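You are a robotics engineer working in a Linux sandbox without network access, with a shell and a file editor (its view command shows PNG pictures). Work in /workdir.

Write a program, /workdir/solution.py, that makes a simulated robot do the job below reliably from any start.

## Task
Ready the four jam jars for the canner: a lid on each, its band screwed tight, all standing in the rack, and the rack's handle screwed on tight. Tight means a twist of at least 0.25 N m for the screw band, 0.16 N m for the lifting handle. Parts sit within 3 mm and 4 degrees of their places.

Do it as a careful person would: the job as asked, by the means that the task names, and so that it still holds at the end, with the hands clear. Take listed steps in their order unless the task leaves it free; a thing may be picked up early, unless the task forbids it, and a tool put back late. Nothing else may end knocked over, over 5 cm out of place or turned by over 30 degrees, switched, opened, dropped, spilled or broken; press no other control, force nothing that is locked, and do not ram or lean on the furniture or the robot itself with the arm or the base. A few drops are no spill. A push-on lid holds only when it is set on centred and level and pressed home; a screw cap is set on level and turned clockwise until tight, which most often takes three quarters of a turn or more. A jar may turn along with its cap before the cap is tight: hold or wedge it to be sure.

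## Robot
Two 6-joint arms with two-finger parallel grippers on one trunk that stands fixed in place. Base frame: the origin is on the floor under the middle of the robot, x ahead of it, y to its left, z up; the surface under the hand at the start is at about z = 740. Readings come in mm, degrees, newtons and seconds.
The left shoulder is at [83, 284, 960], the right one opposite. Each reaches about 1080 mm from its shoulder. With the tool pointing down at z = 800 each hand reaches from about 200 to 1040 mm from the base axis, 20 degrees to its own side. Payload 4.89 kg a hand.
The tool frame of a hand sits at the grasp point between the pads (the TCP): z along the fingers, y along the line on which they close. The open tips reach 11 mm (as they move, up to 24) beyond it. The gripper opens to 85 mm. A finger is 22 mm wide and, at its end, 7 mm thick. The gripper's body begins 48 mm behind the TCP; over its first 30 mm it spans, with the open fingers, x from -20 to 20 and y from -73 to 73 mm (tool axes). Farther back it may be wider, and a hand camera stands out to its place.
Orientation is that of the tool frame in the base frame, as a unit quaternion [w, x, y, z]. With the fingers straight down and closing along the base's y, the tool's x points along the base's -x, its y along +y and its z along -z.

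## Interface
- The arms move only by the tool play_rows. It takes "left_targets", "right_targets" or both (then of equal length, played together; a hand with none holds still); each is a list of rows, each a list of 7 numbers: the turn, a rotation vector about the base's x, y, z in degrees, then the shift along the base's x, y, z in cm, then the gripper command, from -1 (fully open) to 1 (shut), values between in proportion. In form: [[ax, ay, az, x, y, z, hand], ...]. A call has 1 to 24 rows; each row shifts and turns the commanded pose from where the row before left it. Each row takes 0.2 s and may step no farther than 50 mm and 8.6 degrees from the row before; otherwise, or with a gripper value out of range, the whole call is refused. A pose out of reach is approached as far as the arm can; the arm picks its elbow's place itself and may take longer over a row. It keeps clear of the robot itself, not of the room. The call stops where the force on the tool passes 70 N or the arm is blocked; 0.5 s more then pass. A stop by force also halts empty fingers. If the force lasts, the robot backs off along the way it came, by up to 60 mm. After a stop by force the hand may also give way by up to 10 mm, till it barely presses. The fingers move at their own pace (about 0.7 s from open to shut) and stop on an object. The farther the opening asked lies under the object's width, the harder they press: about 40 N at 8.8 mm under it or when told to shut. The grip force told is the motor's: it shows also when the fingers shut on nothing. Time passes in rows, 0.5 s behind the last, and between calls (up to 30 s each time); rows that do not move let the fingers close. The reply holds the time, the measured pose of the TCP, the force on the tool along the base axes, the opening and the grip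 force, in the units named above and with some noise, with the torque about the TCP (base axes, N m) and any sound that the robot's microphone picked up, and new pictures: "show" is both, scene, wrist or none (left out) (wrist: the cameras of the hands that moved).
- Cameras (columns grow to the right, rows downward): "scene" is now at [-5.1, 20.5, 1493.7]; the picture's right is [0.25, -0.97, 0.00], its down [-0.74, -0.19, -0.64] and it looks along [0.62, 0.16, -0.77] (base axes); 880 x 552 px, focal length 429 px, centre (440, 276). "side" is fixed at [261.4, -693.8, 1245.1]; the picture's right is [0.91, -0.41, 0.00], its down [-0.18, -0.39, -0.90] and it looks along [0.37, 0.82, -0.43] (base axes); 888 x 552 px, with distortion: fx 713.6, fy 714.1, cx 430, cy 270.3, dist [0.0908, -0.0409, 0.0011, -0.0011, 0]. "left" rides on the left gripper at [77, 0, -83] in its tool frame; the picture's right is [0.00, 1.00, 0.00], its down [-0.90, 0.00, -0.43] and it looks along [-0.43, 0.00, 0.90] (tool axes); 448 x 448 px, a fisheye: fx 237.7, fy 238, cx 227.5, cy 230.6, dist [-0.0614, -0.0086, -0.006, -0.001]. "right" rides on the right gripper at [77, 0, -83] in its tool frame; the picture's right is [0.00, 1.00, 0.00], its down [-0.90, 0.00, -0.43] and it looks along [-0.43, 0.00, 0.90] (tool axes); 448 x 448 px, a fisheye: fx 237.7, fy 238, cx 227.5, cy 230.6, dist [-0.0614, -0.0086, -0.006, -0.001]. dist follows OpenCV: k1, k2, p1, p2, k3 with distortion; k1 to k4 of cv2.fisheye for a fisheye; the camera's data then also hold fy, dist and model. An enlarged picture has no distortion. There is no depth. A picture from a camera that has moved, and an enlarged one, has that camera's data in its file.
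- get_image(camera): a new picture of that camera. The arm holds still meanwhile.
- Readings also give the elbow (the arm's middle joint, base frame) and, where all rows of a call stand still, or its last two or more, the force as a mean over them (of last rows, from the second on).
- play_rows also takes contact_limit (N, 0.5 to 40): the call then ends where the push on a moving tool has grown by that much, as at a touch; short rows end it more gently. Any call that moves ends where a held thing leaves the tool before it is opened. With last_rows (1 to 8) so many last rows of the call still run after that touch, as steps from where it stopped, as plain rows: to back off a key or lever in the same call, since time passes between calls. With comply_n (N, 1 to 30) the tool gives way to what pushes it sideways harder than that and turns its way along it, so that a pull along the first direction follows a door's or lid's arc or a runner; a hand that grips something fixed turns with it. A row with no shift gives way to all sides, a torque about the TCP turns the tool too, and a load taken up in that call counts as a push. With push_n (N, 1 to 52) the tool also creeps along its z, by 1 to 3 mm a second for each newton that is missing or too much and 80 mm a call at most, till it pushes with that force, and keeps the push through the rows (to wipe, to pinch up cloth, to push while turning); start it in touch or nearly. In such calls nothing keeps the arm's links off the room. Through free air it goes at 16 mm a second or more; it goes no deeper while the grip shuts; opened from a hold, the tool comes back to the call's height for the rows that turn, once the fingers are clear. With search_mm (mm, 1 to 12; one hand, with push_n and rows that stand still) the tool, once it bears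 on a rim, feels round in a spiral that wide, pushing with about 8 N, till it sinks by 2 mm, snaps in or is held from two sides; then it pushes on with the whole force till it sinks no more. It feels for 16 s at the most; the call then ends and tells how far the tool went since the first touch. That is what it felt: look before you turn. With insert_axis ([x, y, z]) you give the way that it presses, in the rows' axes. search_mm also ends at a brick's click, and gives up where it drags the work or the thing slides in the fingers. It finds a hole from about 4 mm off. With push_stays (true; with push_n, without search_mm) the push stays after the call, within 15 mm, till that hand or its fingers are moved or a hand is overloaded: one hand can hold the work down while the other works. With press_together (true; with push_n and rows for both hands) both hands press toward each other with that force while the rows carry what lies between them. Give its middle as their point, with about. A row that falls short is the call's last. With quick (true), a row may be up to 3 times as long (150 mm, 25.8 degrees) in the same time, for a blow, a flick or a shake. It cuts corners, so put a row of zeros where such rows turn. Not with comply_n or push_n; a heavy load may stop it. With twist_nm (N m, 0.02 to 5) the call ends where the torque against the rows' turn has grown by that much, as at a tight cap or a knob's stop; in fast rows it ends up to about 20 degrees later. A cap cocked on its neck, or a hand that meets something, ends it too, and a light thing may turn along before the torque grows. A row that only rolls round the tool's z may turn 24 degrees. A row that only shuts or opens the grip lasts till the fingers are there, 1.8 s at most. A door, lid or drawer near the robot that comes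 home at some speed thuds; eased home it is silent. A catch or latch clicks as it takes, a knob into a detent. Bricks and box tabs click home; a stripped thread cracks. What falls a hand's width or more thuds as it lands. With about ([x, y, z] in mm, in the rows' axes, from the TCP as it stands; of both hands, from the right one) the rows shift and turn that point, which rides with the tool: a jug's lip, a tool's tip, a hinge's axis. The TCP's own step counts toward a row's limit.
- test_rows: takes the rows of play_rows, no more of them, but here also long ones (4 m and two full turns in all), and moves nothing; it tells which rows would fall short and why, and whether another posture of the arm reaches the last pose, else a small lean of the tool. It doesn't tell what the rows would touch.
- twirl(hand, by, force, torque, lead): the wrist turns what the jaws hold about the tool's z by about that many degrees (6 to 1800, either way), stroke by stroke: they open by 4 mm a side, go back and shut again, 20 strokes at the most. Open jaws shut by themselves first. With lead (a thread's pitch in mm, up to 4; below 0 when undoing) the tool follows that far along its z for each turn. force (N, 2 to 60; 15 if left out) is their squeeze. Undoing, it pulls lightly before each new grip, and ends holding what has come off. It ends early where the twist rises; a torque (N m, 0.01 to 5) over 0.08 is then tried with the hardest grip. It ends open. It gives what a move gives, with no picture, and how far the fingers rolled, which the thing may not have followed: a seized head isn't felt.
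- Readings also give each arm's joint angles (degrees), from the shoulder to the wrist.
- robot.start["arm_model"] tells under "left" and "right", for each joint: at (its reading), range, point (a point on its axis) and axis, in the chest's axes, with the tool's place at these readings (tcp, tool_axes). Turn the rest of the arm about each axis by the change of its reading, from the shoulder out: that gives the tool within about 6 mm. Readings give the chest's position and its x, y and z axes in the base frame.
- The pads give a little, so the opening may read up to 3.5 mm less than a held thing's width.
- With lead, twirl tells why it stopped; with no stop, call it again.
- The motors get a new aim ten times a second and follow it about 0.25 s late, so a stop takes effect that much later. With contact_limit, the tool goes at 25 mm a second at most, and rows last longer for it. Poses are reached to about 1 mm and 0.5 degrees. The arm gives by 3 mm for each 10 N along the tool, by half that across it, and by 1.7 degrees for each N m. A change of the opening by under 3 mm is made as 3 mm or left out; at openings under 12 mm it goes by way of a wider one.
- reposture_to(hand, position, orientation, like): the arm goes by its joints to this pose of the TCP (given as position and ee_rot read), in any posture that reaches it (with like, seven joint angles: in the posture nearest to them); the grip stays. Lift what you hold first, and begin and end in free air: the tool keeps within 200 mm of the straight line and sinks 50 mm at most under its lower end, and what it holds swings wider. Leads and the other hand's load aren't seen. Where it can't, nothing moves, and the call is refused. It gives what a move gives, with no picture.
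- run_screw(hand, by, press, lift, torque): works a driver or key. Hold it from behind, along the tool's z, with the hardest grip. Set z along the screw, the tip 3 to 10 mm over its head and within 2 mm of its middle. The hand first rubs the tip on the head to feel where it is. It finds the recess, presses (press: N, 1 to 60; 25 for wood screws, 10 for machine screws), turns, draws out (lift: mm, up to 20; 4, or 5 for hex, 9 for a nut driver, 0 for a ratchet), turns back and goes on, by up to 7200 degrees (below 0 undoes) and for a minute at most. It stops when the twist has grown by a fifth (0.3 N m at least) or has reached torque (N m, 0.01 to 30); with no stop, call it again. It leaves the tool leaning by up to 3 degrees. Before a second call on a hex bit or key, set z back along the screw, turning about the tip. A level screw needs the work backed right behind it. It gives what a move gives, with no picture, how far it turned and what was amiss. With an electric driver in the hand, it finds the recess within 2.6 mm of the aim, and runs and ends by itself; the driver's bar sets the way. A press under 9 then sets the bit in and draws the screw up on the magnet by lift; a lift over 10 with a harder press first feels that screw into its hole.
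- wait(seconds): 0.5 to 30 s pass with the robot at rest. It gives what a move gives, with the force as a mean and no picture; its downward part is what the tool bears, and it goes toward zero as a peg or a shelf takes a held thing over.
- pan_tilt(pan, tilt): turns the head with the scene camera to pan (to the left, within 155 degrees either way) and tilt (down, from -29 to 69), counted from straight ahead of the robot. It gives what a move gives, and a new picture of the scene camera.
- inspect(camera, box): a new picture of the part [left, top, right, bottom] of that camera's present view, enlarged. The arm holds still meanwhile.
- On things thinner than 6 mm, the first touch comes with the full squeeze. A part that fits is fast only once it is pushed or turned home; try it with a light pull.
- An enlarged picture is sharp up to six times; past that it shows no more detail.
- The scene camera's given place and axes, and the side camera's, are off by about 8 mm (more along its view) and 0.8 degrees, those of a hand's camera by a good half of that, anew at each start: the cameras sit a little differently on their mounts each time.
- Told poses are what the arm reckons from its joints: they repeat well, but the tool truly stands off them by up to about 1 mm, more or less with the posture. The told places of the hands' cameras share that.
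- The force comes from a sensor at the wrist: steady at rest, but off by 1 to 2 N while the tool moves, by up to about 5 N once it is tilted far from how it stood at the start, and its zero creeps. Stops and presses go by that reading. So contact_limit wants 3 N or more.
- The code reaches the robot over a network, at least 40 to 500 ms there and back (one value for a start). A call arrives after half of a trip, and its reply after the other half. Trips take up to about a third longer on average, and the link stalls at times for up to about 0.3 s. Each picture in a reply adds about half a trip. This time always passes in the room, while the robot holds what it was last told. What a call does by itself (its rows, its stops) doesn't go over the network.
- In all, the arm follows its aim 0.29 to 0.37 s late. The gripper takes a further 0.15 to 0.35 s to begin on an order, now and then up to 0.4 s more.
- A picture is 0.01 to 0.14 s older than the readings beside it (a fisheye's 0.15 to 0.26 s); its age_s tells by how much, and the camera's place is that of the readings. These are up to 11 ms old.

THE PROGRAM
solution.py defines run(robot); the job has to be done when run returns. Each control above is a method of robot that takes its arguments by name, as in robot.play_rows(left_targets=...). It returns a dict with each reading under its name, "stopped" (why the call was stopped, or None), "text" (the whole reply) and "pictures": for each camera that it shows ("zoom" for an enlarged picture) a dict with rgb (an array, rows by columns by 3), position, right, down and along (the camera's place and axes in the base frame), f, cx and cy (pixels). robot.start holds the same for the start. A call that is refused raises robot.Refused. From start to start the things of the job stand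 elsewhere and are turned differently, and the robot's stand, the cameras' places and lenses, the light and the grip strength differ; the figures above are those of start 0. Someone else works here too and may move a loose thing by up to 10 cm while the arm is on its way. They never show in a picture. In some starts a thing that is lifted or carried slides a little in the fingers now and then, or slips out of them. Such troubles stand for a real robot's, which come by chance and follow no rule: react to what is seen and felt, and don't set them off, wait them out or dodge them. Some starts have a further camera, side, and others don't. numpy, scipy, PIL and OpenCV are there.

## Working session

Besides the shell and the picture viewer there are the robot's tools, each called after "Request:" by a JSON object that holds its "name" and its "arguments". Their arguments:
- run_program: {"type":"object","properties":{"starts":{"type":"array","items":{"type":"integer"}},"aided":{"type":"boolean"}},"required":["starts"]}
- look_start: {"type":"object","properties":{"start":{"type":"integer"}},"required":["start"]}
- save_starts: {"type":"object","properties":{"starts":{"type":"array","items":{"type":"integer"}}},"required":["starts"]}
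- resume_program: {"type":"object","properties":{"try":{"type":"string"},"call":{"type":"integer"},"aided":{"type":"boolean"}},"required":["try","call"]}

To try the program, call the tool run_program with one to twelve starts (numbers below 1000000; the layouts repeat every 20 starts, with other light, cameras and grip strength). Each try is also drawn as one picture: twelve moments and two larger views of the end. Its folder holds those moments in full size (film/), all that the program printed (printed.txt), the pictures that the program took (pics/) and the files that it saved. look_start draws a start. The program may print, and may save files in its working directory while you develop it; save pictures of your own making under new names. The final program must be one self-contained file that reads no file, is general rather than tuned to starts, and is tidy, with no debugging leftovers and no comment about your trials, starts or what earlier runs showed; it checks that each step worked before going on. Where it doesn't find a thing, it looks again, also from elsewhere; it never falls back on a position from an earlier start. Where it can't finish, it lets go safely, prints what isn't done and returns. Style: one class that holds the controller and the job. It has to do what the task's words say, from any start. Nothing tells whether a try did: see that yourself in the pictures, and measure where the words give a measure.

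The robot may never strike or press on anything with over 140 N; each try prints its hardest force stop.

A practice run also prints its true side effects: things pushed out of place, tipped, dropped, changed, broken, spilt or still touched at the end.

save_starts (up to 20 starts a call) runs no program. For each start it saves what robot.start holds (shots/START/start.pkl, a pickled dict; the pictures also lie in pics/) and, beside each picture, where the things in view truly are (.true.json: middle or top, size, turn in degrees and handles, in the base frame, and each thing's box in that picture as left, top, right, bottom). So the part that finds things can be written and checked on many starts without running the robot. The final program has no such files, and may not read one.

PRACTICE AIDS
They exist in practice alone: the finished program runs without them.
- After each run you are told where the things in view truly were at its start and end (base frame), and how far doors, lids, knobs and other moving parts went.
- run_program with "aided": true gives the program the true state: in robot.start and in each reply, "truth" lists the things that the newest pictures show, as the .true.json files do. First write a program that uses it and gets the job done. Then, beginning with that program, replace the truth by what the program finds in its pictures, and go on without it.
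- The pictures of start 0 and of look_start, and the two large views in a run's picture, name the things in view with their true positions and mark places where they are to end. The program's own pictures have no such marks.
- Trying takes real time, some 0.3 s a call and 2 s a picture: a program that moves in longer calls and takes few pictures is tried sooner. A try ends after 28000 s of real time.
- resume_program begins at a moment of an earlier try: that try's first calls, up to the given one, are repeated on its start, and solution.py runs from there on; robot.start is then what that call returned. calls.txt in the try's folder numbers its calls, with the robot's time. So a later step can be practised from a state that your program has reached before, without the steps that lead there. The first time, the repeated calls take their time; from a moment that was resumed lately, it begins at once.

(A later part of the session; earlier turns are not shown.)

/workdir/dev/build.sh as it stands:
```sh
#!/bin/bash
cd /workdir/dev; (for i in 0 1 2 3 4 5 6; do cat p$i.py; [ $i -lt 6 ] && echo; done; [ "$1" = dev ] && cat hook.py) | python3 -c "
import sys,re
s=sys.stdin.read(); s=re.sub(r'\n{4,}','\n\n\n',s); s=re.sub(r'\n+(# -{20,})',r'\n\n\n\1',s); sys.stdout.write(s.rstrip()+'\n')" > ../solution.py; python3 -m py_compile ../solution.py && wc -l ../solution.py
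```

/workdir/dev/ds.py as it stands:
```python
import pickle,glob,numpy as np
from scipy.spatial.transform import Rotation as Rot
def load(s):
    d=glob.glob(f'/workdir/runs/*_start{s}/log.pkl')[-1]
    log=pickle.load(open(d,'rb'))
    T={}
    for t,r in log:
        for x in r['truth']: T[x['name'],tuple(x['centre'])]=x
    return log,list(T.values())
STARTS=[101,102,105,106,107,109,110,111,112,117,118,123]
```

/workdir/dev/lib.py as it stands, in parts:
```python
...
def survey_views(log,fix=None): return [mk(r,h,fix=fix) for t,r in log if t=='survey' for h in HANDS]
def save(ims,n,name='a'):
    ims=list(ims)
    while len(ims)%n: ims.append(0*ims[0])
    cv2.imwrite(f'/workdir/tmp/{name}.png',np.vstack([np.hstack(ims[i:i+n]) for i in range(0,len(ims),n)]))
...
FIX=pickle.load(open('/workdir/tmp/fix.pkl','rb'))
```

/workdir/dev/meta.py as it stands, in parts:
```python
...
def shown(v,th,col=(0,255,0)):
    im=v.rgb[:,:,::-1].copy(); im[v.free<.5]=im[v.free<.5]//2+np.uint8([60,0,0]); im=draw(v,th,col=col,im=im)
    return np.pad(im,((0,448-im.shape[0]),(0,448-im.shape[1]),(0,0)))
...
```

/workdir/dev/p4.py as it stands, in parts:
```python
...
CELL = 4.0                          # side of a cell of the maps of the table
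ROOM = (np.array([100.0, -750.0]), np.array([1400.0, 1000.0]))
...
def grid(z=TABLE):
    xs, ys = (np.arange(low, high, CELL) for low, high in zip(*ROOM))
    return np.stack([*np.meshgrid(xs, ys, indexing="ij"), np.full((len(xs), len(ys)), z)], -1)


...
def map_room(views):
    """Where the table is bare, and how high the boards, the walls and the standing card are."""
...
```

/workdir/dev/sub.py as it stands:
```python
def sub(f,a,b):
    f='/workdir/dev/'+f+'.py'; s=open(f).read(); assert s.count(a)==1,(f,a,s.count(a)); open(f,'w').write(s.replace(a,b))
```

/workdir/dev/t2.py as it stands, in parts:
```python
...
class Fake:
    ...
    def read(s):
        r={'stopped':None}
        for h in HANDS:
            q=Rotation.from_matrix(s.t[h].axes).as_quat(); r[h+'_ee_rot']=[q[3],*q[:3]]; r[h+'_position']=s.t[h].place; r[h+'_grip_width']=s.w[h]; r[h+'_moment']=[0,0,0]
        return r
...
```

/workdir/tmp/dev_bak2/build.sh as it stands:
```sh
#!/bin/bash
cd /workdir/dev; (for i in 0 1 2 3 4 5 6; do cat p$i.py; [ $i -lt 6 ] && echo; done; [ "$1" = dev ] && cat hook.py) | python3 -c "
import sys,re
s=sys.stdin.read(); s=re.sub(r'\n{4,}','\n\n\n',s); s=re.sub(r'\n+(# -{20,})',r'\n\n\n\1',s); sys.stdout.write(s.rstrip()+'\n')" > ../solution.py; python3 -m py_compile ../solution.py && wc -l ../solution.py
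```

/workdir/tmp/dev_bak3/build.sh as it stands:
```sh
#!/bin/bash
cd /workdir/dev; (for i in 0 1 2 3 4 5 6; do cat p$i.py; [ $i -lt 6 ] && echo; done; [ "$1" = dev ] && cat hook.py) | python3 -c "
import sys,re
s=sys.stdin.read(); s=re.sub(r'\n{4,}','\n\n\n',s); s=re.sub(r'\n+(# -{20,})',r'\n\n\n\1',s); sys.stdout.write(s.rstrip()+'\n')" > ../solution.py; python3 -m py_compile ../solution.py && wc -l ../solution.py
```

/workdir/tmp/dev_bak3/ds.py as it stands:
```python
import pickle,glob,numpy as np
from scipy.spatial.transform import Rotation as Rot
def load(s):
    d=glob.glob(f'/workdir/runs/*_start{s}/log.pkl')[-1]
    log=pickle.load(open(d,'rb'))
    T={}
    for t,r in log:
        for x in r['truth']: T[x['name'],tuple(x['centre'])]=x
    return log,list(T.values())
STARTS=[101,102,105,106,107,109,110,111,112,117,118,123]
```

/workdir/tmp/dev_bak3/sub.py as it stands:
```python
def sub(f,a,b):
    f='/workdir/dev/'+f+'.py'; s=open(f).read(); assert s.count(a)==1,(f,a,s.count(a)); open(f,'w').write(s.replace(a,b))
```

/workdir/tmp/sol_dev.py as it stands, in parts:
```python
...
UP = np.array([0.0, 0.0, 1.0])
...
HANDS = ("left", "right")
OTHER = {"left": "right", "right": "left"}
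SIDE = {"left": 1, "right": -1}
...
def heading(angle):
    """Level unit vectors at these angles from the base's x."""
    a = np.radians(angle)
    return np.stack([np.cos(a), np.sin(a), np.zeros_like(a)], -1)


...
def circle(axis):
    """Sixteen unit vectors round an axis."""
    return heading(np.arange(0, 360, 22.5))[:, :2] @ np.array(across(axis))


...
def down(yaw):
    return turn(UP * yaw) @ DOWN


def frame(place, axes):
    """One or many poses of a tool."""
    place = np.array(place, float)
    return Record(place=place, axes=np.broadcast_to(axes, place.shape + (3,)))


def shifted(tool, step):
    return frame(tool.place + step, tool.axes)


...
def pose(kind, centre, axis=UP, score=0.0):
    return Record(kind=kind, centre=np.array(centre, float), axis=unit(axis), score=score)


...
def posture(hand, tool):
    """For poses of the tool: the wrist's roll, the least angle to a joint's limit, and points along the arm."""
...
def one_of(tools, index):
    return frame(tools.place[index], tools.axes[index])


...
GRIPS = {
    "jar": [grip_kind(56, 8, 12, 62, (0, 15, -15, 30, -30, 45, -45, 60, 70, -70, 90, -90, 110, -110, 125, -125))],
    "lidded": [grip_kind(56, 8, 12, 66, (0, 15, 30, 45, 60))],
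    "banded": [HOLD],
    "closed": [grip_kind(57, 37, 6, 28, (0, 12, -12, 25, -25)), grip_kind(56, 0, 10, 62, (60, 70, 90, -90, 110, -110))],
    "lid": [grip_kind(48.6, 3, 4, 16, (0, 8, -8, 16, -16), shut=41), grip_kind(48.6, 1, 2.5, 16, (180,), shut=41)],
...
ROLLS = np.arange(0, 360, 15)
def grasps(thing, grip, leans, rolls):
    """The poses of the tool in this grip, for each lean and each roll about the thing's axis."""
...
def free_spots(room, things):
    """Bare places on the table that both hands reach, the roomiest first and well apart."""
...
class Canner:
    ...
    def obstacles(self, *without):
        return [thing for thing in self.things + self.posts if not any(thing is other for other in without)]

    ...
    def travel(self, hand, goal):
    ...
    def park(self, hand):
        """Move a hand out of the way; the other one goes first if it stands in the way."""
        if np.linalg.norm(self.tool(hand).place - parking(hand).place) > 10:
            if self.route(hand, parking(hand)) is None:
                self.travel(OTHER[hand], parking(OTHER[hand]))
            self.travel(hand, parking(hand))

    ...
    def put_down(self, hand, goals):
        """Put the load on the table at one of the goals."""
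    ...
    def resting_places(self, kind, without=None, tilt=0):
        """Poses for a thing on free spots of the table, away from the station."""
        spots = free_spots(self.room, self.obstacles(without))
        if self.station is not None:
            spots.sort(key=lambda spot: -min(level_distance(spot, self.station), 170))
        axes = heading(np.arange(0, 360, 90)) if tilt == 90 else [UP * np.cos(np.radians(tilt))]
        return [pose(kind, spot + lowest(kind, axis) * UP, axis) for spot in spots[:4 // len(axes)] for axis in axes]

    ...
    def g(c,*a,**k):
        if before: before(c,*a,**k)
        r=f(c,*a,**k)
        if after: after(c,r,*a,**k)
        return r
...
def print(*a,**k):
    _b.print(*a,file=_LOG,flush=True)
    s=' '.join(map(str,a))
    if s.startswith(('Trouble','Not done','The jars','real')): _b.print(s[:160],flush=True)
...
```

```bash
cd /workdir && grep -v "    turn" runs/024_start0/log.txt | cut -c1-230 | awk '/^     /{ if ($0 ~ /closed|handle|t1[0-9][0-9]/) print; next} {print}' | head -150
```

```text
 633 #41 calib right [0.26, -0.11, -0.12, 6.07, 0.59, 5.74]
 664 #57 calib left [0.49, -0.5, -0.05, -2.39, -1.93, -3.17]
 664 #57 stock missing [] 
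     closed[727.5 120.5 789. ] t3 s1.41
     lid[387.8 -23.2 745. ] t164 s1.26
     handle[ 686.6 -304.2  807.3] t1 s0.99
 664 #57 TO_STATION 
 706 #62   look r jar[303.9  -2.3 769.5] t180 s0.83 d [-1.6  2.  -0.7] n4  ERR[-0.1 -1.  -0. ]/t0
 721 #69   grip r w 56.0 tilt 0 off [-0.5 -0.1 -0.9] F [-0.3, -0.6, 2.1]
 721 #70   ref [-0.2 -0.   0.7] 0.4deg s0.55  TRUE[-0.9  0.4  0. ]/t0
 732 #75   lower r jar 0.1 F [-0.3, 0.0, -2.9] touch
 737 #79   look r jar[303.7 146.2 769.4] t180 s0.94 d [-0.3  0.4 -0. ] n2  ERR[-0.3 -0.6 -0. ]/t0
 737 #79 PUT_ON lid
 746 #83   look r lid[ 532.1 -225.1  766. ] t0 s1.35 d [0.5 0.4 1. ] n3  ERR[ 0.1 -0.1 -0. ]/t0
 759 #90   grip r w 48.0 tilt 0 off [ 0.2  0.6 -0.5] F [0.1, 0.4, -0.3]
 759 #91   ref [-0.4  0.1  1. ] 2.5deg s0.87  TRUE[ 0.  -0.4 -0. ]/t1
 765 #93    STOP stopped in row 15 (right hand): the held thing left the tool; the commanded pose is now the measured one
 765 #93 RAISED [('step', 1640), ('put_on', 1524), ('bring', 1442), ('hover', 1110), ('travel', 1098), ('follow', 1040), ('play', 1030)] ['lid[ 532.  -225.2  766. ] t0 s1.35', 'lid[ 532.1 -225.1  766. ] t0 s1.35', 'lid[ 532.1 -225
Trouble: the lid slipped out of the right hand
 821 #121 stock missing [] 
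     closed[727.8 122.8 789.6] t5 s1.39
     lid[387.7 -22.8 744.1] t166 s1.26
     handle[ 686.9 -304.6  807.2] t0 s0.95
     lid[311.5 278.5 755.1] t171 s1.17
 821 #121 PUT_ON lid
 838 #125   look r lid[ 621.6 -224.9  766. ] t0 s1.36 d [-0.6  0.5  1. ] n3  ERR[-0.4  0.1 -0. ]/t0
 850 #132   grip r w 48.3 tilt 0 off [-0.1  0.7 -0.4] F [0.2, 0.3, 0.1]
 850 #133   ref [-0.6  0.3  1.2] 4.0deg s0.84  TRUE[ 0.1 -0.  -0. ]/t1
 857 #136   look r jar[304.1 146.4 781. ] t0 s1.46 d [1.6 1.  4. ] n1  ERR[ 0.1  0.4 -0. ]/t0
 857 #137   load r lid slide [-0.3 -0.2 -0.2] 0.0deg s0.84/0.80  ['0.80']  TRUE[-0.3  0.2 -0.3]/t1
 864 #140   lower r lid -0.1 F [-0.3, 0.2, 0.8] touch
 869 #144   look r lid[303.9 146.4 822.9] t0 s1.43 d [-0.2  0.   0.9] n1  ERR[-0.1 -0.6  0.9]/t0
 869 #144 PUT_ON band
 881 #148   look r band[ 706.3 -184.4  757.5] t0 s1.49 d [ 0.4  0.3 -2.9] n3  ERR[ 0.3  0.6 -0.5]/t0
 895 #155   grip r w 56.3 tilt 0 off [ 0.1 -0.4  0.2] F [-0.4, -0.2, 0.4]
 895 #156   ref [ 0.7  0.1 -1.2] 0.2deg s1.14  TRUE[ 0.6  0.2 -0.5]/t0
 901 #159   look r lidded[304.2 146.6 781. ] t0 s1.29 d [0.1 0.2 0. ] n1  ERR[ 0.2  0.6 -0. ]/t0
 901 #160   load r band slide [ 0.4 -0.  -0.1] 0.5deg s1.14/1.10  ['1.10']  TRUE[ 0.9 -0.2 -0.3]/t1
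 908 #162   lower r band -0.4 F [-0.1, 0.1, -0.1] touch
 912 #166   look r band[302.7 145.6 826.4] t0 s1.69 d [-1.6 -1.   0.4] n1  ERR[-0.3 -0.4  0.4]/t0
 912 #166 TIGHTEN 
 922 #169   look l banded[303.6 145.6 781. ] t0 s1.25 d [-0.6 -0.9  0. ] n1  ERR[ 0.6 -0.4 -0. ]/t0
 935 #176   grip l w 55.7 tilt 81 off [ 0.1 -0.3  0.1] F [0.3, -3.9, 1.9]
 943 #179   look r band[303.  145.2 825.6] t0 s1.79 d [-0.7 -0.5 -0.4] n1  ERR[-0.   0.2 -0.4]/t0
 955 #186   grip r w 56.3 tilt 0 off [ 0.1  0.2 -0.2] F [0.1, 0.5, 0.2]
 994 #201   look r band[303.2 145.3 820.1] t0 s1.66 d [0.2 0.2 0.1] n1  ERR[-0.8  0.3  0.1]/t0
 998 #203 TO_RACK 
1005 #206   look r closed[303.6 145.3 781. ] t0 s1.65 d [ 0.4 -0.   0. ] n1  ERR[-0.4  0.3 -0. ]/t0
1018 #213   grip r w 56.3 tilt 0 off [-0.  -0.2 -0.5] F [-0.1, 0.0, 2.8]
1018 #214   ref [ 1.1  0.2 -1.3] 0.6deg s1.29  TRUE[ 0.4 -0.2  0. ]/t0
1025 #217   look r rack[682.5  72.9 740. ] t0 s1.53 d [ 0.9 -1.7  0. ] n1  ERR[-0.5 -0.1  0. ]/t0
1025 #218   load r closed slide [-0.5 -0.   0.5] 0.5deg s1.29/1.28  ['1.28']  TRUE[ 0.2  0.5 -0.7]/t0
1036 #222   lower r closed -0.1 F [0.1, 0.3, -2.4] touch
1041 #226   look r closed[728.   27.4 789. ] t0 s1.60 d [ 0.8 -0.1 -0. ] n1  ERR[-0.  -0.6 -0. ]/t0
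1041 #226 TO_STATION 
1054 #231   look l jar[748.5 424.2 790. ] t0 s1.42 d [-0.9  0.3  2.2] n3  ERR[-0.5  0.2 -0. ]/t0
1067 #237   grip l w 55.7 tilt 15 off [ 0.3  0.1 -0.2] F [0.5, -0.3, 0.2]
1067 #238   ref [0.3 0.1 0.4] 0.1deg s0.71  TRUE[-0.5 -0.3 -0.1]/t0
1080 #243   lower l jar 0.0 F [-0.7, 0.0, -2.2] touch
1085 #247   look l jar[303.6 146.4 781. ] t0 s1.49 d [-0.4  0.4 -0. ] n1  ERR[-0.4  0.4 -0. ]/t0
1085 #247 PUT_ON lid
1085 #247 SET_ASIDE 
1085 #247 EXAMINE 
1097 #252   look r lid[398.5 -16.3 722.3] t10 s0.86 d [3.2 1.4 0.2] n4  ERR[ 0.9  1.5 -0.7]/t180
1103 #256   look r lid[393.8 -16.3 727.4] t12 s0.85 d [-0.4 -0.3  0. ] n4  ERR[ 0.4  1.2 -0.7]/t180
1114 #261   grip r w 48.3 tilt 0 off [-0.6  0.2  0.2] F [0.9, 0.4, 0.0]
1114 #262   ref [ 1.4  0.1 -2.1] 0.9deg s0.84  TRUE[ 0.5  0.  -0.7]/t180
1116 #263 TURN_OVER 
1137 #272   grip l w 48.3 tilt 61 off [ 0.3 -0.9 -0. ] F [1.5, -2.2, 3.1]
1137 #273   ref [-0.4  0.1 -0.2] 2.1deg s0.64  TRUE[-2.   0.2  2.6]/t61
1142 #276    STOP stopped in row 5 (right hand): the arm was blocked (hand on something outside); the commanded pose is now the measured one
1142 #276 RAISED [('step', 1640), ('put_on', 1524), ('bring', 1439), ('set_aside', 1423), ('turn_over', 1411), ('line', 1044), ('follow', 1040), ('play', 1032)] ['lid[389.6 -22.9 749. ] t179 s1.14', 'lid[390.4 -21.8 744.3] t180 s1
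Trouble: stopped in row 5 (right hand): the arm was blocked (hand on something outside); the commanded pose is now the measured one
1148 #279   load l lid slide [-0.  -0.1  0.6] 0.7deg s0.64/0.85  ['0.85']  TRUE[-1.5 -0.2  2.3]/t1
1157 #283   lower l lid 2.3 F [-0.2, -0.3, 0.3] touch
1162 #287   look l lid[ 305.4 -152.9  745. ] t0 s1.41 d [ 1.4  1.1 -0. ] n1  ERR[ 0.4  0.1 -0. ]/t0
1218 #314 stock missing [] 
     closed[726.   29.9 789. ] t3 s1.56
     closed[727.9 126.6 790.5] t11 s1.34
     lid[307.6 276.4 750.9] t171 s1.19
     handle[ 679.2 -381.5  759.2] t92 s1.08
1218 #314 PUT_ON lid
1244 #319   look l lid[ 305.  -152.7  745. ] t0 s1.39 d [ 0.1  1.9 -1.4] n3  ERR[ 0.   0.3 -0. ]/t0
1257 #326   grip l w 48.3 tilt 0 off [-0.2  0.2 -0.1] F [-0.7, -0.1, 0.2]
1257 #327   ref [-1.3 -0.   1.6] 1.7deg s0.93  TRUE[0.  0.4 0. ]/t0
1263 #330   look l jar[303.3 146.2 781. ] t0 s1.49 d [1.3 0.8 3.9] n1  ERR[-0.7  0.2 -0. ]/t0
1263 #331   load l lid slide [ 0.2  0.1 -0.2] 0.3deg s0.93/0.86  ['0.86']  TRUE[-0.1 -0.2 -0.6]/t0
1271 #335   lower l lid 0.5 F [-0.5, 1.4, 0.6] touch
1276 #339   look l lid[302.8 145.8 822.4] t0 s1.41 d [-0.5 -0.4  0.4] n1  ERR[-0.2 -0.2  0.4]/t0
1276 #339 PUT_ON band
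1285 #343   look l band[684.8 220.9 756. ] t13 s1.58 d [ 0.   0.1 -1. ] n3  ERR[ 0.8 -0.1 -0. ]/t13
1295 #347   look l band[684.5 220.9 756.3] t14 s1.44 d [-0.3 -0.   0.3] n3  ERR[ 0.5 -0.1  0.3]/t13
1308 #354   grip l w 56.3 tilt 7 off [-0.3 -0.6  0.2] F [-0.6, 0.4, -0.4]
1308 #355   ref [-0.3  0.1  0.5] 0.5deg s1.06  TRUE[-0.6 -0.3  1.1]/t13
1315 #358   look l lidded[304.2 146.3 781. ] t0 s1.31 d [0.9 0.1 0. ] n1  ERR[ 0.2  0.3 -0. ]/t0
1315 #359   load l band slide [ 0.2  0.1 -0.3] 0.1deg s1.06/1.10  ['1.10']  TRUE[-0.9  0.1  1.6]/t1
1324 #363   lower l band 1.2 F [-1.4, 0.0, 0.4] touch
1329 #367   look l band[302.3 146.  825.3] t0 s1.59 d [-2.  -0.3 -0.7] n1  ERR[-0.7  0.  -0.7]/t0
1329 #367 TIGHTEN 
1339 #370   look l banded[302.6 145.5 781. ] t0 s1.25 d [-1.6 -0.9  0. ] n1  ERR[-0.4 -0.5 -0. ]/t0
1353 #377   grip l w 55.0 tilt 81 off [ 0.5 -0.1  0.1] F [0.2, -3.6, 1.6]
1361 #380   look r band[302.5 145.5 825.5] t0 s1.76 d [-0.1 -0.  -0.5] n1  ERR[-0.5 -0.5 -0.5]/t0
1370 #385   grip r w 57.0 tilt 0 off [ 0.2 -0.  -0.2] F [0.8, 0.4, -0.3]
1409 #400   look r band[302.8 145.7 820.1] t0 s1.67 d [0.3 0.2 0.1] n1  ERR[-0.2 -0.3  0.1]/t0
1414 #402 TO_RACK 
1421 #405   look r closed[302.7 145.5 781. ] t0 s1.65 d [-0.1 -0.1  0. ] n1  ERR[-0.3 -0.5 -0. ]/t0
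1433 #411   grip r w 56.3 tilt 0 off [-0.2  0.4 -0.5] F [0.6, 1.0, -0.1]
1433 #412   ref [ 1.1 -0.1 -1. ] 0.6deg s1.28  TRUE[ 0.1  0.1 -0. ]/t0
1439 #415   look r rack[683.2  73.  740. ] t0 s1.12 d [ 1.2 -1.5  0. ] n1  ERR[0.2 0.  0. ]/t0
1439 #416   load r closed slide [-0.7  0.1  0.3] 0.3deg s1.28/1.39  ['1.39']  TRUE[ 0.7  0.1 -0.3]/t0
1447 #418   lower r closed 0.1 F [0.4, 0.8, -2.1] touch
1452 #422   look r closed[638.5 119.1 789. ] t0 s1.68 d [-0.4  0.4 -0. ] n1  ERR[-0.5  0.1 -0. ]/t0
1452 #422 TO_STATION 
1465 #427   look l jar[720.6 547.9 781. ] t180 s0.71 d [-1.1 -1.6  1.7] n4  ERR[-1.6 -0.2 -0. ]/t0
1480 #434   grip l w 55.7 tilt 15 off [-0.4  0.1  0. ] F [-1.0, 0.4, -0.2]
1480 #435   ref [-0.2  0.4  0.6] 0.1deg s0.58  TRUE[-1.5 -0.2  0.4]/t0
1492 #439   lower l jar 0.1 F [-0.9, 0.8, -2.5] touch
1497 #443   look l jar[303.5 145.4 769.7] t180 s0.87 d [-0.7  0.1 -0. ] n2  ERR[ 0.3 -0.9 -0. ]/t0
1497 #443 PUT_ON lid
1497 #443 SET_ASIDE 
1497 #443 EXAMINE 
1507 #447   look l lid[315.4 270.5 721.5] t12 s0.77 d [-0.6  1.3 -2.3] n4  ERR[0.  0.8 3.6]/t180
1518 #452   look r lid[307.2 279.2 734.3] t0 s0.66 d [-0.1  0.9 -4.3] n4  ERR[-0.1  1.6 -0.7]/t180
1529 #457   grip r w 48.3 tilt 0 off [ 0.2 -0.4  0.2] F [0.8, 0.6, 0.0]
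1529 #458   ref [ 1.8  0.  -1.7] 0.6deg s0.79  TRUE[ 1.5 -0.  -0.7]/t180
1532 #459 TURN_OVER 
1556 #469   grip l w 48.0 tilt 61 off [ 0.2 -0.1 -0.3] F [1.2, -2.3, 2.9]
1556 #470   ref [ 1.1  0.1 -2.3] 2.4deg s0.61  TRUE[ 0.   0.2 -0. ]/t60
1571 #476   load l lid slide [ 0.4 -0.   0.3] 0.6deg s0.61/0.80  ['0.80']  TRUE[-0.4  0.2  1. ]/t1
1579 #480   lower l lid 0.8 F [-0.5, 0.0, 0.8] touch
1584 #484   look l lid[ 304.  -153.8  745. ] t0 s1.42 d [ 0.   0.2 -0. ] n1  ERR[ 0.   0.2 -0. ]/t0
1584 #484 PUT_ON lid
1587 #486   look l lid[ 304.2 -153.7  745. ] t0 s1.42 d [0.2 0.1 0. ] n1  ERR[ 0.2  0.3 -0. ]/t0
1599 #493   grip l w 48.0 tilt 0 off [ 0.2 -0.3  0.4] F [-0.3, -0.1, -0.1]
1599 #494   ref [-1.   0.2  1.4] 1.7deg s0.91  TRUE[0.3 0.2 0. ]/t0
1605 #497   look l jar[303.2 146.6 781. ] t0 s1.49 d [-0.2  0.4  0. ] n1  ERR[ 0.2 -0.4 -0. ]/t0
1605 #498   load l lid slide [ 0.  -0.1  0.1] 0.4deg s0.91/0.89  ['0.89']  TRUE[0.6 0.2 0. ]/t1
1613 #502   lower l lid 0.6 F [-0.2, 0.1, 0.5] touch
1618 #506   look l lid[303.1 146.  822.7] t0 s1.42 d [-0.  -0.6  0.7] n1  ERR[0.1 0.  0.7]/t0
1618 #506 PUT_ON band
1626 #510   look l band[ 455.3 -173.   756.7] t15 s0.94 d [1.8 0.9 3.6] n4  ERR[ 0.3 -0.  -0.2]/t16
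1635 #513   grip l w 57.0 tilt 25 off [ 0.1  0.1 -0.4] F [-0.6, 0.4, -0.1]
1635 #514   ref [-0.2  0.1 -0.3] 0.3deg s1.12  TRUE[ 0.2 -0.  -0.3]/t16
1642 #517   look l lidded[303.6 146.2 781. ] t0 s1.40 d [ 0.4 -0.3  0. ] n1  ERR[ 0.6 -0.8 -0. ]/t0
1642 #518   load l band slide [ 0.3 -0.  -0.2] 0.2deg s1.12/1.03  ['1.03']  TRUE[-0.1  0.5  0. ]/t1
1651 #522   lower l band -0.0 F [-1.3, 1.0, 0.2] touch
1656 #526   look l band[303.2 146.4 826.4] t0 s1.60 d [-0.3  0.1  0.4] n1  ERR[0.2 0.4 0.4]/t0
1656 #526 TIGHTEN 
Not done: dev limit
real 953 s, cpu 118, clock 1661, MB 430
```

```bash
cd /workdir && cat dev/t2.py; python3 - <<'EOF'
import pickle,numpy as np
C=pickle.load(open('runs/024_start0/calls.pkl','rb'))['calls']
for i in range(272,277):
    c,a,r=C[i]; print(i+1,c,list(a),{k:r.get(k) for k in ('right_position','right_ee_rot','right_joint angles','right_wrist_force')})
EOF
```

```text
# offline planning check on true layouts, with a kinematic fake robot
exec(open('/workdir/dev/lib.py').read())
exec(compile(open('/workdir/dev/p6.py').read(),'p6.py','exec'))
W=pickle.load(open('/workdir/tmp/world.pkl','rb')); RES=pickle.load(open('/workdir/tmp/res.pkl','rb'))
class Fake:
    Refused=KeyboardInterrupt
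    def __init__(s):
        s.t={'left':frame([600,374,1083],DOWN),'right':frame([537,-160,1088],DOWN)}; s.w=dict.fromkeys(HANDS,85.); s.clock=0; s.start=s.read(); s.m=0
    def read(s):
        r={'stopped':None}
        for h in HANDS:
            q=Rotation.from_matrix(s.t[h].axes).as_quat(); r[h+'_ee_rot']=[q[3],*q[:3]]; r[h+'_position']=s.t[h].place; r[h+'_grip_width']=s.w[h]; r[h+'_moment']=[0,0,0]
        return r
    def play_rows(s,**k):
        h='left' if 'left_targets' in k else 'right'; rows=np.array(k[h+'_targets'])
        for r in rows:
            assert np.linalg.norm(r[3:6])<=5 and (np.linalg.norm(r[:3])<=8.6 or not r[3:6].any())
            s.t[h]=frame(s.t[h].place+10*r[3:6],turn(r[:3])@s.t[h].axes)
            if posture(h,s.t[h]).margin<-4: print('   LIMIT',h,s.t[h].place,posture(h,s.t[h]).margin)
            s.clock+=max(.2,np.linalg.norm(r[3:6])*10/25*('contact_limit' in k))
        s.clock+=.8
        if not s.c.load[h]: s.w[h]=(1-rows[-1,6])*42.5
        return s.read()
class C(Canner):
    def look(s,h,t): pass
    def look_at_load(s,h): pass
    def fit_load(s,h,*a): return s.load[h]
    def zoom(s,*a): pass
    def shut(s,h,g): s.opening[h]=g.shut; s.robot.w[h]=g.width; s.readings.update(s.robot.read())
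    def screw(s,h,p,g,st,sw): print('sweep',sw,end=' '); s.back_out(h,g)
    def lower(s,h,goal,tool,a,p):
        r=Canner.lower(s,h,goal,tool,a,0); return 0
    def close_on(s,h,g,t):
        print('[%s w%d tilt%d]'%(h[0],g.width,angle_between(t.axes[:,2],-UP)),end=' '); Canner.close_on(s,h,g,t)
    def set_aside(s,t): print('ASIDE',t[0].kind,end=' '); return Canner.set_aside(s,t)
for st in [int(a) for a in sys.argv[1:]] or STARTS:
    log,T=load(st); room=map_room(survey_views(log,FIX[st])); f=Fake(); c=C(f); f.c=c; c.room=room; t0=time.time()
    th=[]
    for x in sorted(RES[st],key=lambda x:-x.score):
        if not any(o.kind==x.kind and level_distance(o.centre,x.centre)<30 for o in th):
            t=min((t for t in T if KIND.get(t['name'])==x.kind),key=lambda t:level_distance(x.centre,t['centre']))
            if x.kind!='rack':
                x.centre=np.array(t['centre'])
                if t['tilt']<2: x.axis=UP
            th.append(x)
    for t in T:
        if t['name']=='jar lid' and not any(o.kind=='lid' and level_distance(o.centre,t['centre'])<30 for o in th): th.append(pose('lid',t['centre']))
    if os.environ.get('FLIP'):
        for k,dy in (('lid',-120),('band',150)):
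            x=[o for o in th if o.kind==k][0]; sp=free_spots(room,th)[0]; x.axis=-UP; x.centre=sp+[30,dy,lowest(k,-UP)]
    c.things=th; c.posts=[pose('post',l.centre) for l in c.all('lid')]
    print('START',st,len(th))
    try:
        n=0
        while c.step() and n<40: n+=1; print('|',end=' ')
        c.clear_hands()
    except RuntimeError as e:
        import traceback; print('FAIL',e,[ (x.name,x.lineno) for x in traceback.extract_tb(e.__traceback__)])
    print('\n  ',c.undone(),'station',c.station,'sim %.0f cpu %.0f'%(f.clock,time.time()-t0))
273 inspect ['camera', 'box'] {'right_position': None, 'right_ee_rot': None, 'right_joint angles': None, 'right_wrist_force': None}
274 play_rows ['right_targets'] {'right_position': [569.5, -113.3, 1041.2], 'right_ee_rot': [0.796, -0.312, -0.403, -0.328], 'right_joint angles': [-1.1, 55.9, 0.0, 65.7, -15.3, 41.2, -23.5], 'right_wrist_force': [1.3, -3.6, -0.9]}
275 play_rows ['right_targets'] {'right_position': [575.5, -126.4, 1035.8], 'right_ee_rot': [0.795, -0.311, -0.404, -0.329], 'right_joint angles': [-2.3, 56.6, 0.0, 65.0, -14.2, 42.1, -22.2], 'right_wrist_force': [0.8, -2.9, -0.7]}
276 play_rows ['right_targets'] {'right_position': [593.3, -156.3, 1026.5], 'right_ee_rot': [0.791, -0.311, -0.409, -0.332], 'right_joint angles': [-5.0, 58.2, 0.0, 62.2, -12.6, 43.8, -19.5], 'right_wrist_force': [0.9, -3.7, -0.3]}
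277 play_rows ['left_targets'] {'right_position': [593.3, -156.4, 1026.5], 'right_ee_rot': [0.792, -0.311, -0.408, -0.332], 'right_joint angles': [-5.0, 58.2, 0.0, 62.2, -12.7, 43.8, -19.5], 'right_wrist_force': [1.1, -3.5, -0.1]}
```

```bash
cd /workdir && python3 - <<'EOF'
import sys; sys.path.insert(0,'dev')
from sub import sub
sub('p6','''        shown = pose(kind, [560, 100 * SIDE[giver], 1050], heading(-120 * SIDE[giver]) + 0.55 * UP)
        gives, takes = grasps(shown, held, held.leans, ROLLS), grasps(shown, grip, [0], ROLLS + 90)
        index = np.argmax(np.minimum(posture(giver, gives).margin, 25) + np.minimum(posture(taker, takes).margin, 25)
                          - 0.02 * np.abs(posture(giver, gives).roll) - 0.02 * np.abs(posture(taker, takes).roll))
        self.travel(giver, one_of(gives, index))
''','''        shown = pose(kind, [560, 100 * SIDE[giver], 1140], heading(-120 * SIDE[giver]) + 0.55 * UP)
        gives, takes = grasps(shown, held, held.leans, ROLLS), grasps(shown, grip, [0], ROLLS + 90)
        ease = sum(np.minimum(arm.margin, 25) - 0.02 * np.abs(arm.roll)
                   for arm in (posture(giver, gives), posture(taker, takes)))
        gaps = self.gaps(giver, shifted(gives, -(held.back + 70) * shown.axis))
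        if gaps.max() < 15:
            raise RuntimeError(f"there is no room to turn the {kind} over")
        index = np.argmax(np.where(gaps < 15, -np.inf, ease))
        self.travel(giver, one_of(gives, index))
''')
sub('p6','''        self.park(giver)
        self.put_down(taker''','''        self.park(giver)
        self.put_down(taker''')
EOF
cat > dev/t4.py <<'EOF'
exec(open('/workdir/dev/lib.py').read())
for giver in HANDS:
  for z in (1050,1140,1190):
    taker=OTHER[giver]; shown=pose('lid',[560,100*SIDE[giver],z],heading(-120*SIDE[giver])+.55*UP); held=GRIPS['lid'][1]; grip=GRIPS['lid'][0]
    gives,takes=grasps(shown,held,[180],ROLLS),grasps(shown,grip,[0],ROLLS+90)
    a,b=posture(giver,shifted(gives,-90*shown.axis)),posture(taker,shifted(takes,80*shown.axis))
    print(giver,z,a.margin.max().round(),b.margin.max().round(),'lowest',a.points[...,2].min().round()-56)
EOF
python3 dev/t4.py; FLIP=1 python3 dev/t2.py 2>&1 | grep -v "^\[" | cut -c1-250
```

```text
left 1050 34.0 28.0 lowest 825.0
left 1140 34.0 36.0 lowest 915.0
left 1190 32.0 41.0 lowest 965.0
right 1050 34.0 28.0 lowest 825.0
right 1140 34.0 36.0 lowest 915.0
right 1190 32.0 41.0 lowest 965.0
Still running in the background as job /tmp/bash_jobs.1000/71980a3d0f47 (pid 18627).
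```

```bash
cat /tmp/bash_jobs.1000/71980a3d0f47/stdout | tail -n +7; cd /workdir
```

```text
START 101 14
| [l w56 tilt0] | [r w48 tilt0] | [r w57 tilt0] | [l w56 tilt71] [r w57 tilt0] sweep 110 | [l w57 tilt0] | [l w56 tilt0] | [r w48 tilt0] | [l w57 tilt0] | [r w56 tilt71] [l w57 tilt0] sweep 110 | [l w57 tilt0] | [l w56 tilt0] | [r w48 tilt7] | [r w57
   [] station [304.  26. 740.] sim 593 cpu 56
START 102 14
| [l w56 tilt0] | [r w48 tilt0] | [l w57 tilt0] | [l w56 tilt71] [r w57 tilt0] sweep 110 | [l w57 tilt0] | [l w56 tilt0] | [r w48 tilt0] | [r w57 tilt5] | [r w56 tilt71] [l w57 tilt0] sweep 110 | [l w57 tilt0] | [l w56 tilt0] | [r w48 tilt0] | [l w57
   [] station [352.  26. 740.] sim 584 cpu 49
START 105 14
| [l w56 tilt0] | [r w48 tilt0] | [r w57 tilt0] | [r w56 tilt80] [l w57 tilt0] sweep 295 | [r w57 tilt0] | [l w56 tilt0] | [r w48 tilt0] | [l w57 tilt0] | [r w56 tilt80] [l w57 tilt0] sweep 295 | [r w57 tilt0] | [l w56 tilt41] | [r w48 tilt0] | [r w5
   [] station [384. -10. 740.] sim 626 cpu 53
START 106 14
| [l w56 tilt0] | [r w48 tilt0] | [l w57 tilt0] | [r w56 tilt80] [l w57 tilt0] sweep 295 | [l w57 tilt0] | [l w56 tilt0] | [r w48 tilt0] | [l w57 tilt9] | [r w56 tilt80] [l w57 tilt0] sweep 295 | [l w57 tilt0] | [l w56 tilt0] | [l w48 tilt7] | [r w57
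   [] station [488.  34. 740.] sim 627 cpu 47
START 107 14
| ASIDE jar [l w56 tilt38] | ASIDE handle [l w10 tilt45] | [l w56 tilt13] | [r w48 tilt0] | [r w57 tilt0] | [r w56 tilt80] [l w57 tilt0] sweep 295 | [r w57 tilt0] | [r w56 tilt14] | [r w48 tilt0] | [l w57 tilt0] | [r w56 tilt80] [l w57 tilt0] sweep 2

   ['a jar has no lid', 'only 3 of the jars stand closed in the rack', 'the handle is not screwed on'] station [456.  26. 740.] sim 457 cpu 46
START 109 14
| [l w56 tilt0] | [r w48 tilt0] | [r w57 tilt36] | [l w56 tilt71] [r w57 tilt0] sweep 110 | [l w57 tilt0] | [l w56 tilt0] | [r w48 tilt0] | [l w57 tilt0] | [r w56 tilt71] [l w57 tilt0] sweep 110 | [l w57 tilt0] | [l w56 tilt0] | [r w48 tilt0] | [l w5
   [] station [308.  26. 740.] sim 594 cpu 47
START 110 14
| ASIDE band [r w57 tilt0] [l w57 tilt61] | [l w56 tilt0] | [r w48 tilt0] | [r w57 tilt0] | [r w56 tilt71] [l w57 tilt0] sweep 110 | [r w57 tilt0] | [l w56 tilt0] | [r w48 tilt0] | [l w57 tilt10] | [r w56 tilt71] [l w57 tilt0] sweep 110 | [r w57 tilt
   [] station [300. -50. 740.] sim 612 cpu 53
START 111 14
| [l w56 tilt0] | [r w48 tilt0] | [l w57 tilt7] | [l w56 tilt71] [r w57 tilt0] sweep 110 | [l w57 tilt0] | [l w56 tilt0] | [r w48 tilt0] | [r w57 tilt9] | [r w56 tilt80] [l w57 tilt0] sweep 295 | [r w57 tilt0] | [l w56 tilt0] | [r w48 tilt0] | [l w57
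   [] station [308.  26. 740.] sim 599 cpu 48
START 112 14
| [l w56 tilt0] | [r w48 tilt0] | [r w57 tilt20] | [r w56 tilt80] [l w57 tilt0] sweep 295 | [r w57 tilt0] | [l w56 tilt0] | [r w48 tilt0] | [l w57 tilt0] | [l w56 tilt80] [r w57 tilt0] sweep 295 | [l w57 tilt0] | [l w56 tilt16] | [r w48 tilt0] | [r w
   [] station [308.  26. 740.] sim 633 cpu 51
START 117 14
| ASIDE jar [l w56 tilt31] | [l w56 tilt0] | [r w48 tilt0] | [r w57 tilt0] | [l w56 tilt80] [r w57 tilt0] sweep 295 | [l w57 tilt0] | [l w56 tilt0] | [r w48 tilt0] | [r w57 tilt0] | [l w56 tilt80] [r w57 tilt0] sweep 295 | [l w57 tilt0] | [l w56 tilt
   [] station [308.  26. 740.] sim 630 cpu 55
START 118 14
| [l w56 tilt0] | [r w48 tilt0] | [l w57 tilt0] | [l w56 tilt80] [r w57 tilt0] sweep 295 | [l w57 tilt0] | [l w56 tilt0] | [r w48 tilt0] | [r w57 tilt0] | [l w56 tilt80] [r w57 tilt0] sweep 295 | [l w57 tilt0] | [l w56 tilt0] | [r w48 tilt0] | [r w57
   [] station [372.  26. 740.] sim 589 cpu 56
START 123 14
| [l w56 tilt0] | [r w48 tilt0] | [r w57 tilt0] | [r w56 tilt80] [l w57 tilt0] sweep 295 | [r w57 tilt0] | [l w56 tilt0] | [r w48 tilt0] | [r w57 tilt0] | [r w56 tilt80] [l w57 tilt0] sweep 295 | [r w57 tilt0] | [l w56 tilt0] | [r w48 tilt0] | [l w57
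   [] station [396.  22. 740.] sim 613 cpu 56
```

```bash
cd /workdir && FLIP=1 python3 dev/t2.py 107 2>&1 | cut -c200-1500; dev/build.sh dev; cp solution.py tmp/solution_025.py
```

```text
l w57 tilt0] | [r w56 tilt80] [l w57 tilt0] sweep 295 | [r w57 tilt0] | [l w56 tilt0] | [r w48 tilt0] | [r w57 tilt0] | [r w56 tilt80] [l w57 tilt0] sweep 295 | [r w57 tilt0] | [l w56 tilt0] | ASIDE lid [r w48 tilt0] [l w48 tilt61] FAIL there is no room to put the lid down [('<module>', 55), ('step', 668), ('put_on', 552), ('bring', 467), ('set_aside', 35), ('set_aside', 451), ('turn_over', 441), ('put_down', 408), ('aim', 385)]


1785 ../solution.py
```

```bash
cd /workdir && cat >> dev/t2.py <<'EOF'
    if os.environ.get('DBG'):
        print([(t.kind,t.centre.round()) for t in c.things]); print(free_spots(room,c.obstacles())); print([g.centre for g in c.resting_places('lid')])
        im=np.dstack([room.table*80+room.bare*120]*3).astype(np.uint8)
        for t in c.obstacles(): cv2.circle(im,tuple(((t.centre[:2]-ROOM[0])/CELL).astype(int)[::-1].tolist()),7,(0,0,255),1)
        for t in free_spots(room,c.obstacles()): cv2.circle(im,tuple(((t[:2]-ROOM[0])/CELL).astype(int)[::-1].tolist()),3,(0,255,0),1)
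        cv2.imwrite('/workdir/tmp/a.png',cv2.resize(im[::-1,::-1],None,fx=2,fy=2))
EOF
DBG=1 FLIP=1 python3 dev/t2.py 107 2>&1 | tail -3
```

```text
[('band', array([486., 176., 749.])), ('rack', array([739., 124., 740.])), ('handle', array([448., 318., 802.])), ('closed', array([696., 172., 789.])), ('closed', array([781.,  77., 789.])), ('closed', array([691.,  82., 789.])), ('jar', array([456.,  26., 781.]))]
[array([ 412., -254.,  740.]), array([ 400., -298.,  740.]), array([ 456., -270.,  740.]), array([ 412., -342.,  740.]), array([ 452., -318.,  740.]), array([ 504., -274.,  740.]), array([ 420., -390.,  740.]), array([ 500., -322.,  740.]), array([ 460., -366.,  740.]), array([ 396., -210.,  740.]), array([ 540., -246.,  740.]), array([ 544., -342.,  740.])]
[array([ 412., -254.,  745.]), array([ 400., -298.,  745.]), array([ 456., -270.,  745.]), array([ 412., -342.,  745.])]
```

View /workdir/tmp/a.png

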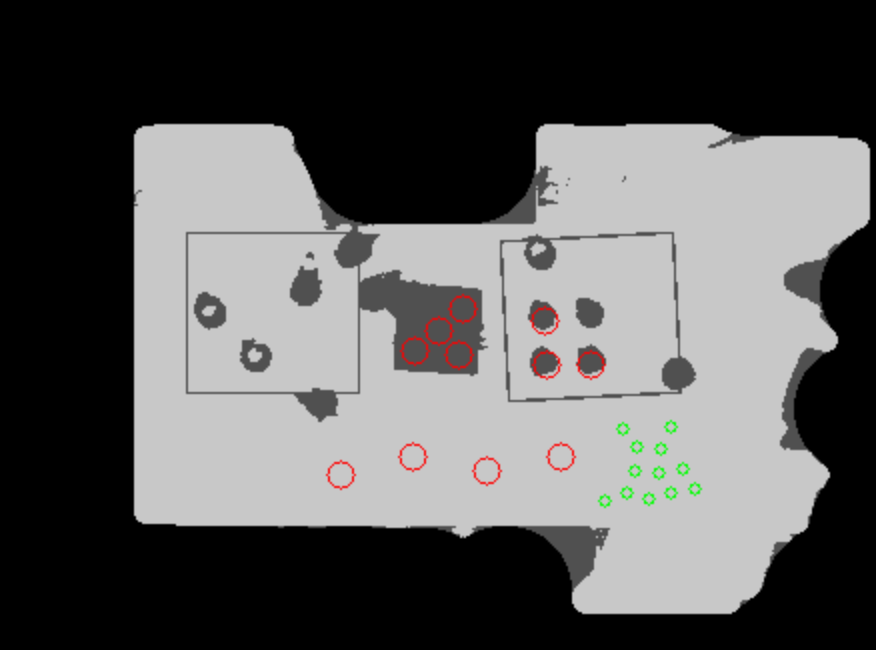

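```bash
cd /workdir && ls shots/7 shots/7/pics 2>/dev/null | head -20; cat > dev/c29.py <<'EOF'
exec(open('/workdir/dev/lib.py').read())
ims=[]
for st in STARTS:
    log,T=load(st); room=map_room(survey_views(log,FIX[st]))
    im=np.dstack([room.table*80+room.bare*120]*3).astype(np.uint8)
    ok=np.ones(room.table.shape,bool)
    for h in HANDS: ok&=posture(h,frame(grid()+110*UP,down(0))).margin>=8
    im[...,1][ok]=np.minimum(im[...,1][ok].astype(int)+50,255)
    im=np.ascontiguousarray(im[::-1,::-1]); cv2.putText(im,str(st),(5,20),0,.6,(0,255,255)); ims.append(im)
save(ims,4)
EOF
python3 dev/c29.py
```

```text
shots/7:
pics
start.pkl

shots/7/pics:
000_left.json
000_left.png
000_left.true.json
000_right.json
000_right.png
000_right.true.json
000_scene.json
000_scene.png
000_scene.true.json
000_side.json
000_side.png
000_side.true.json
```

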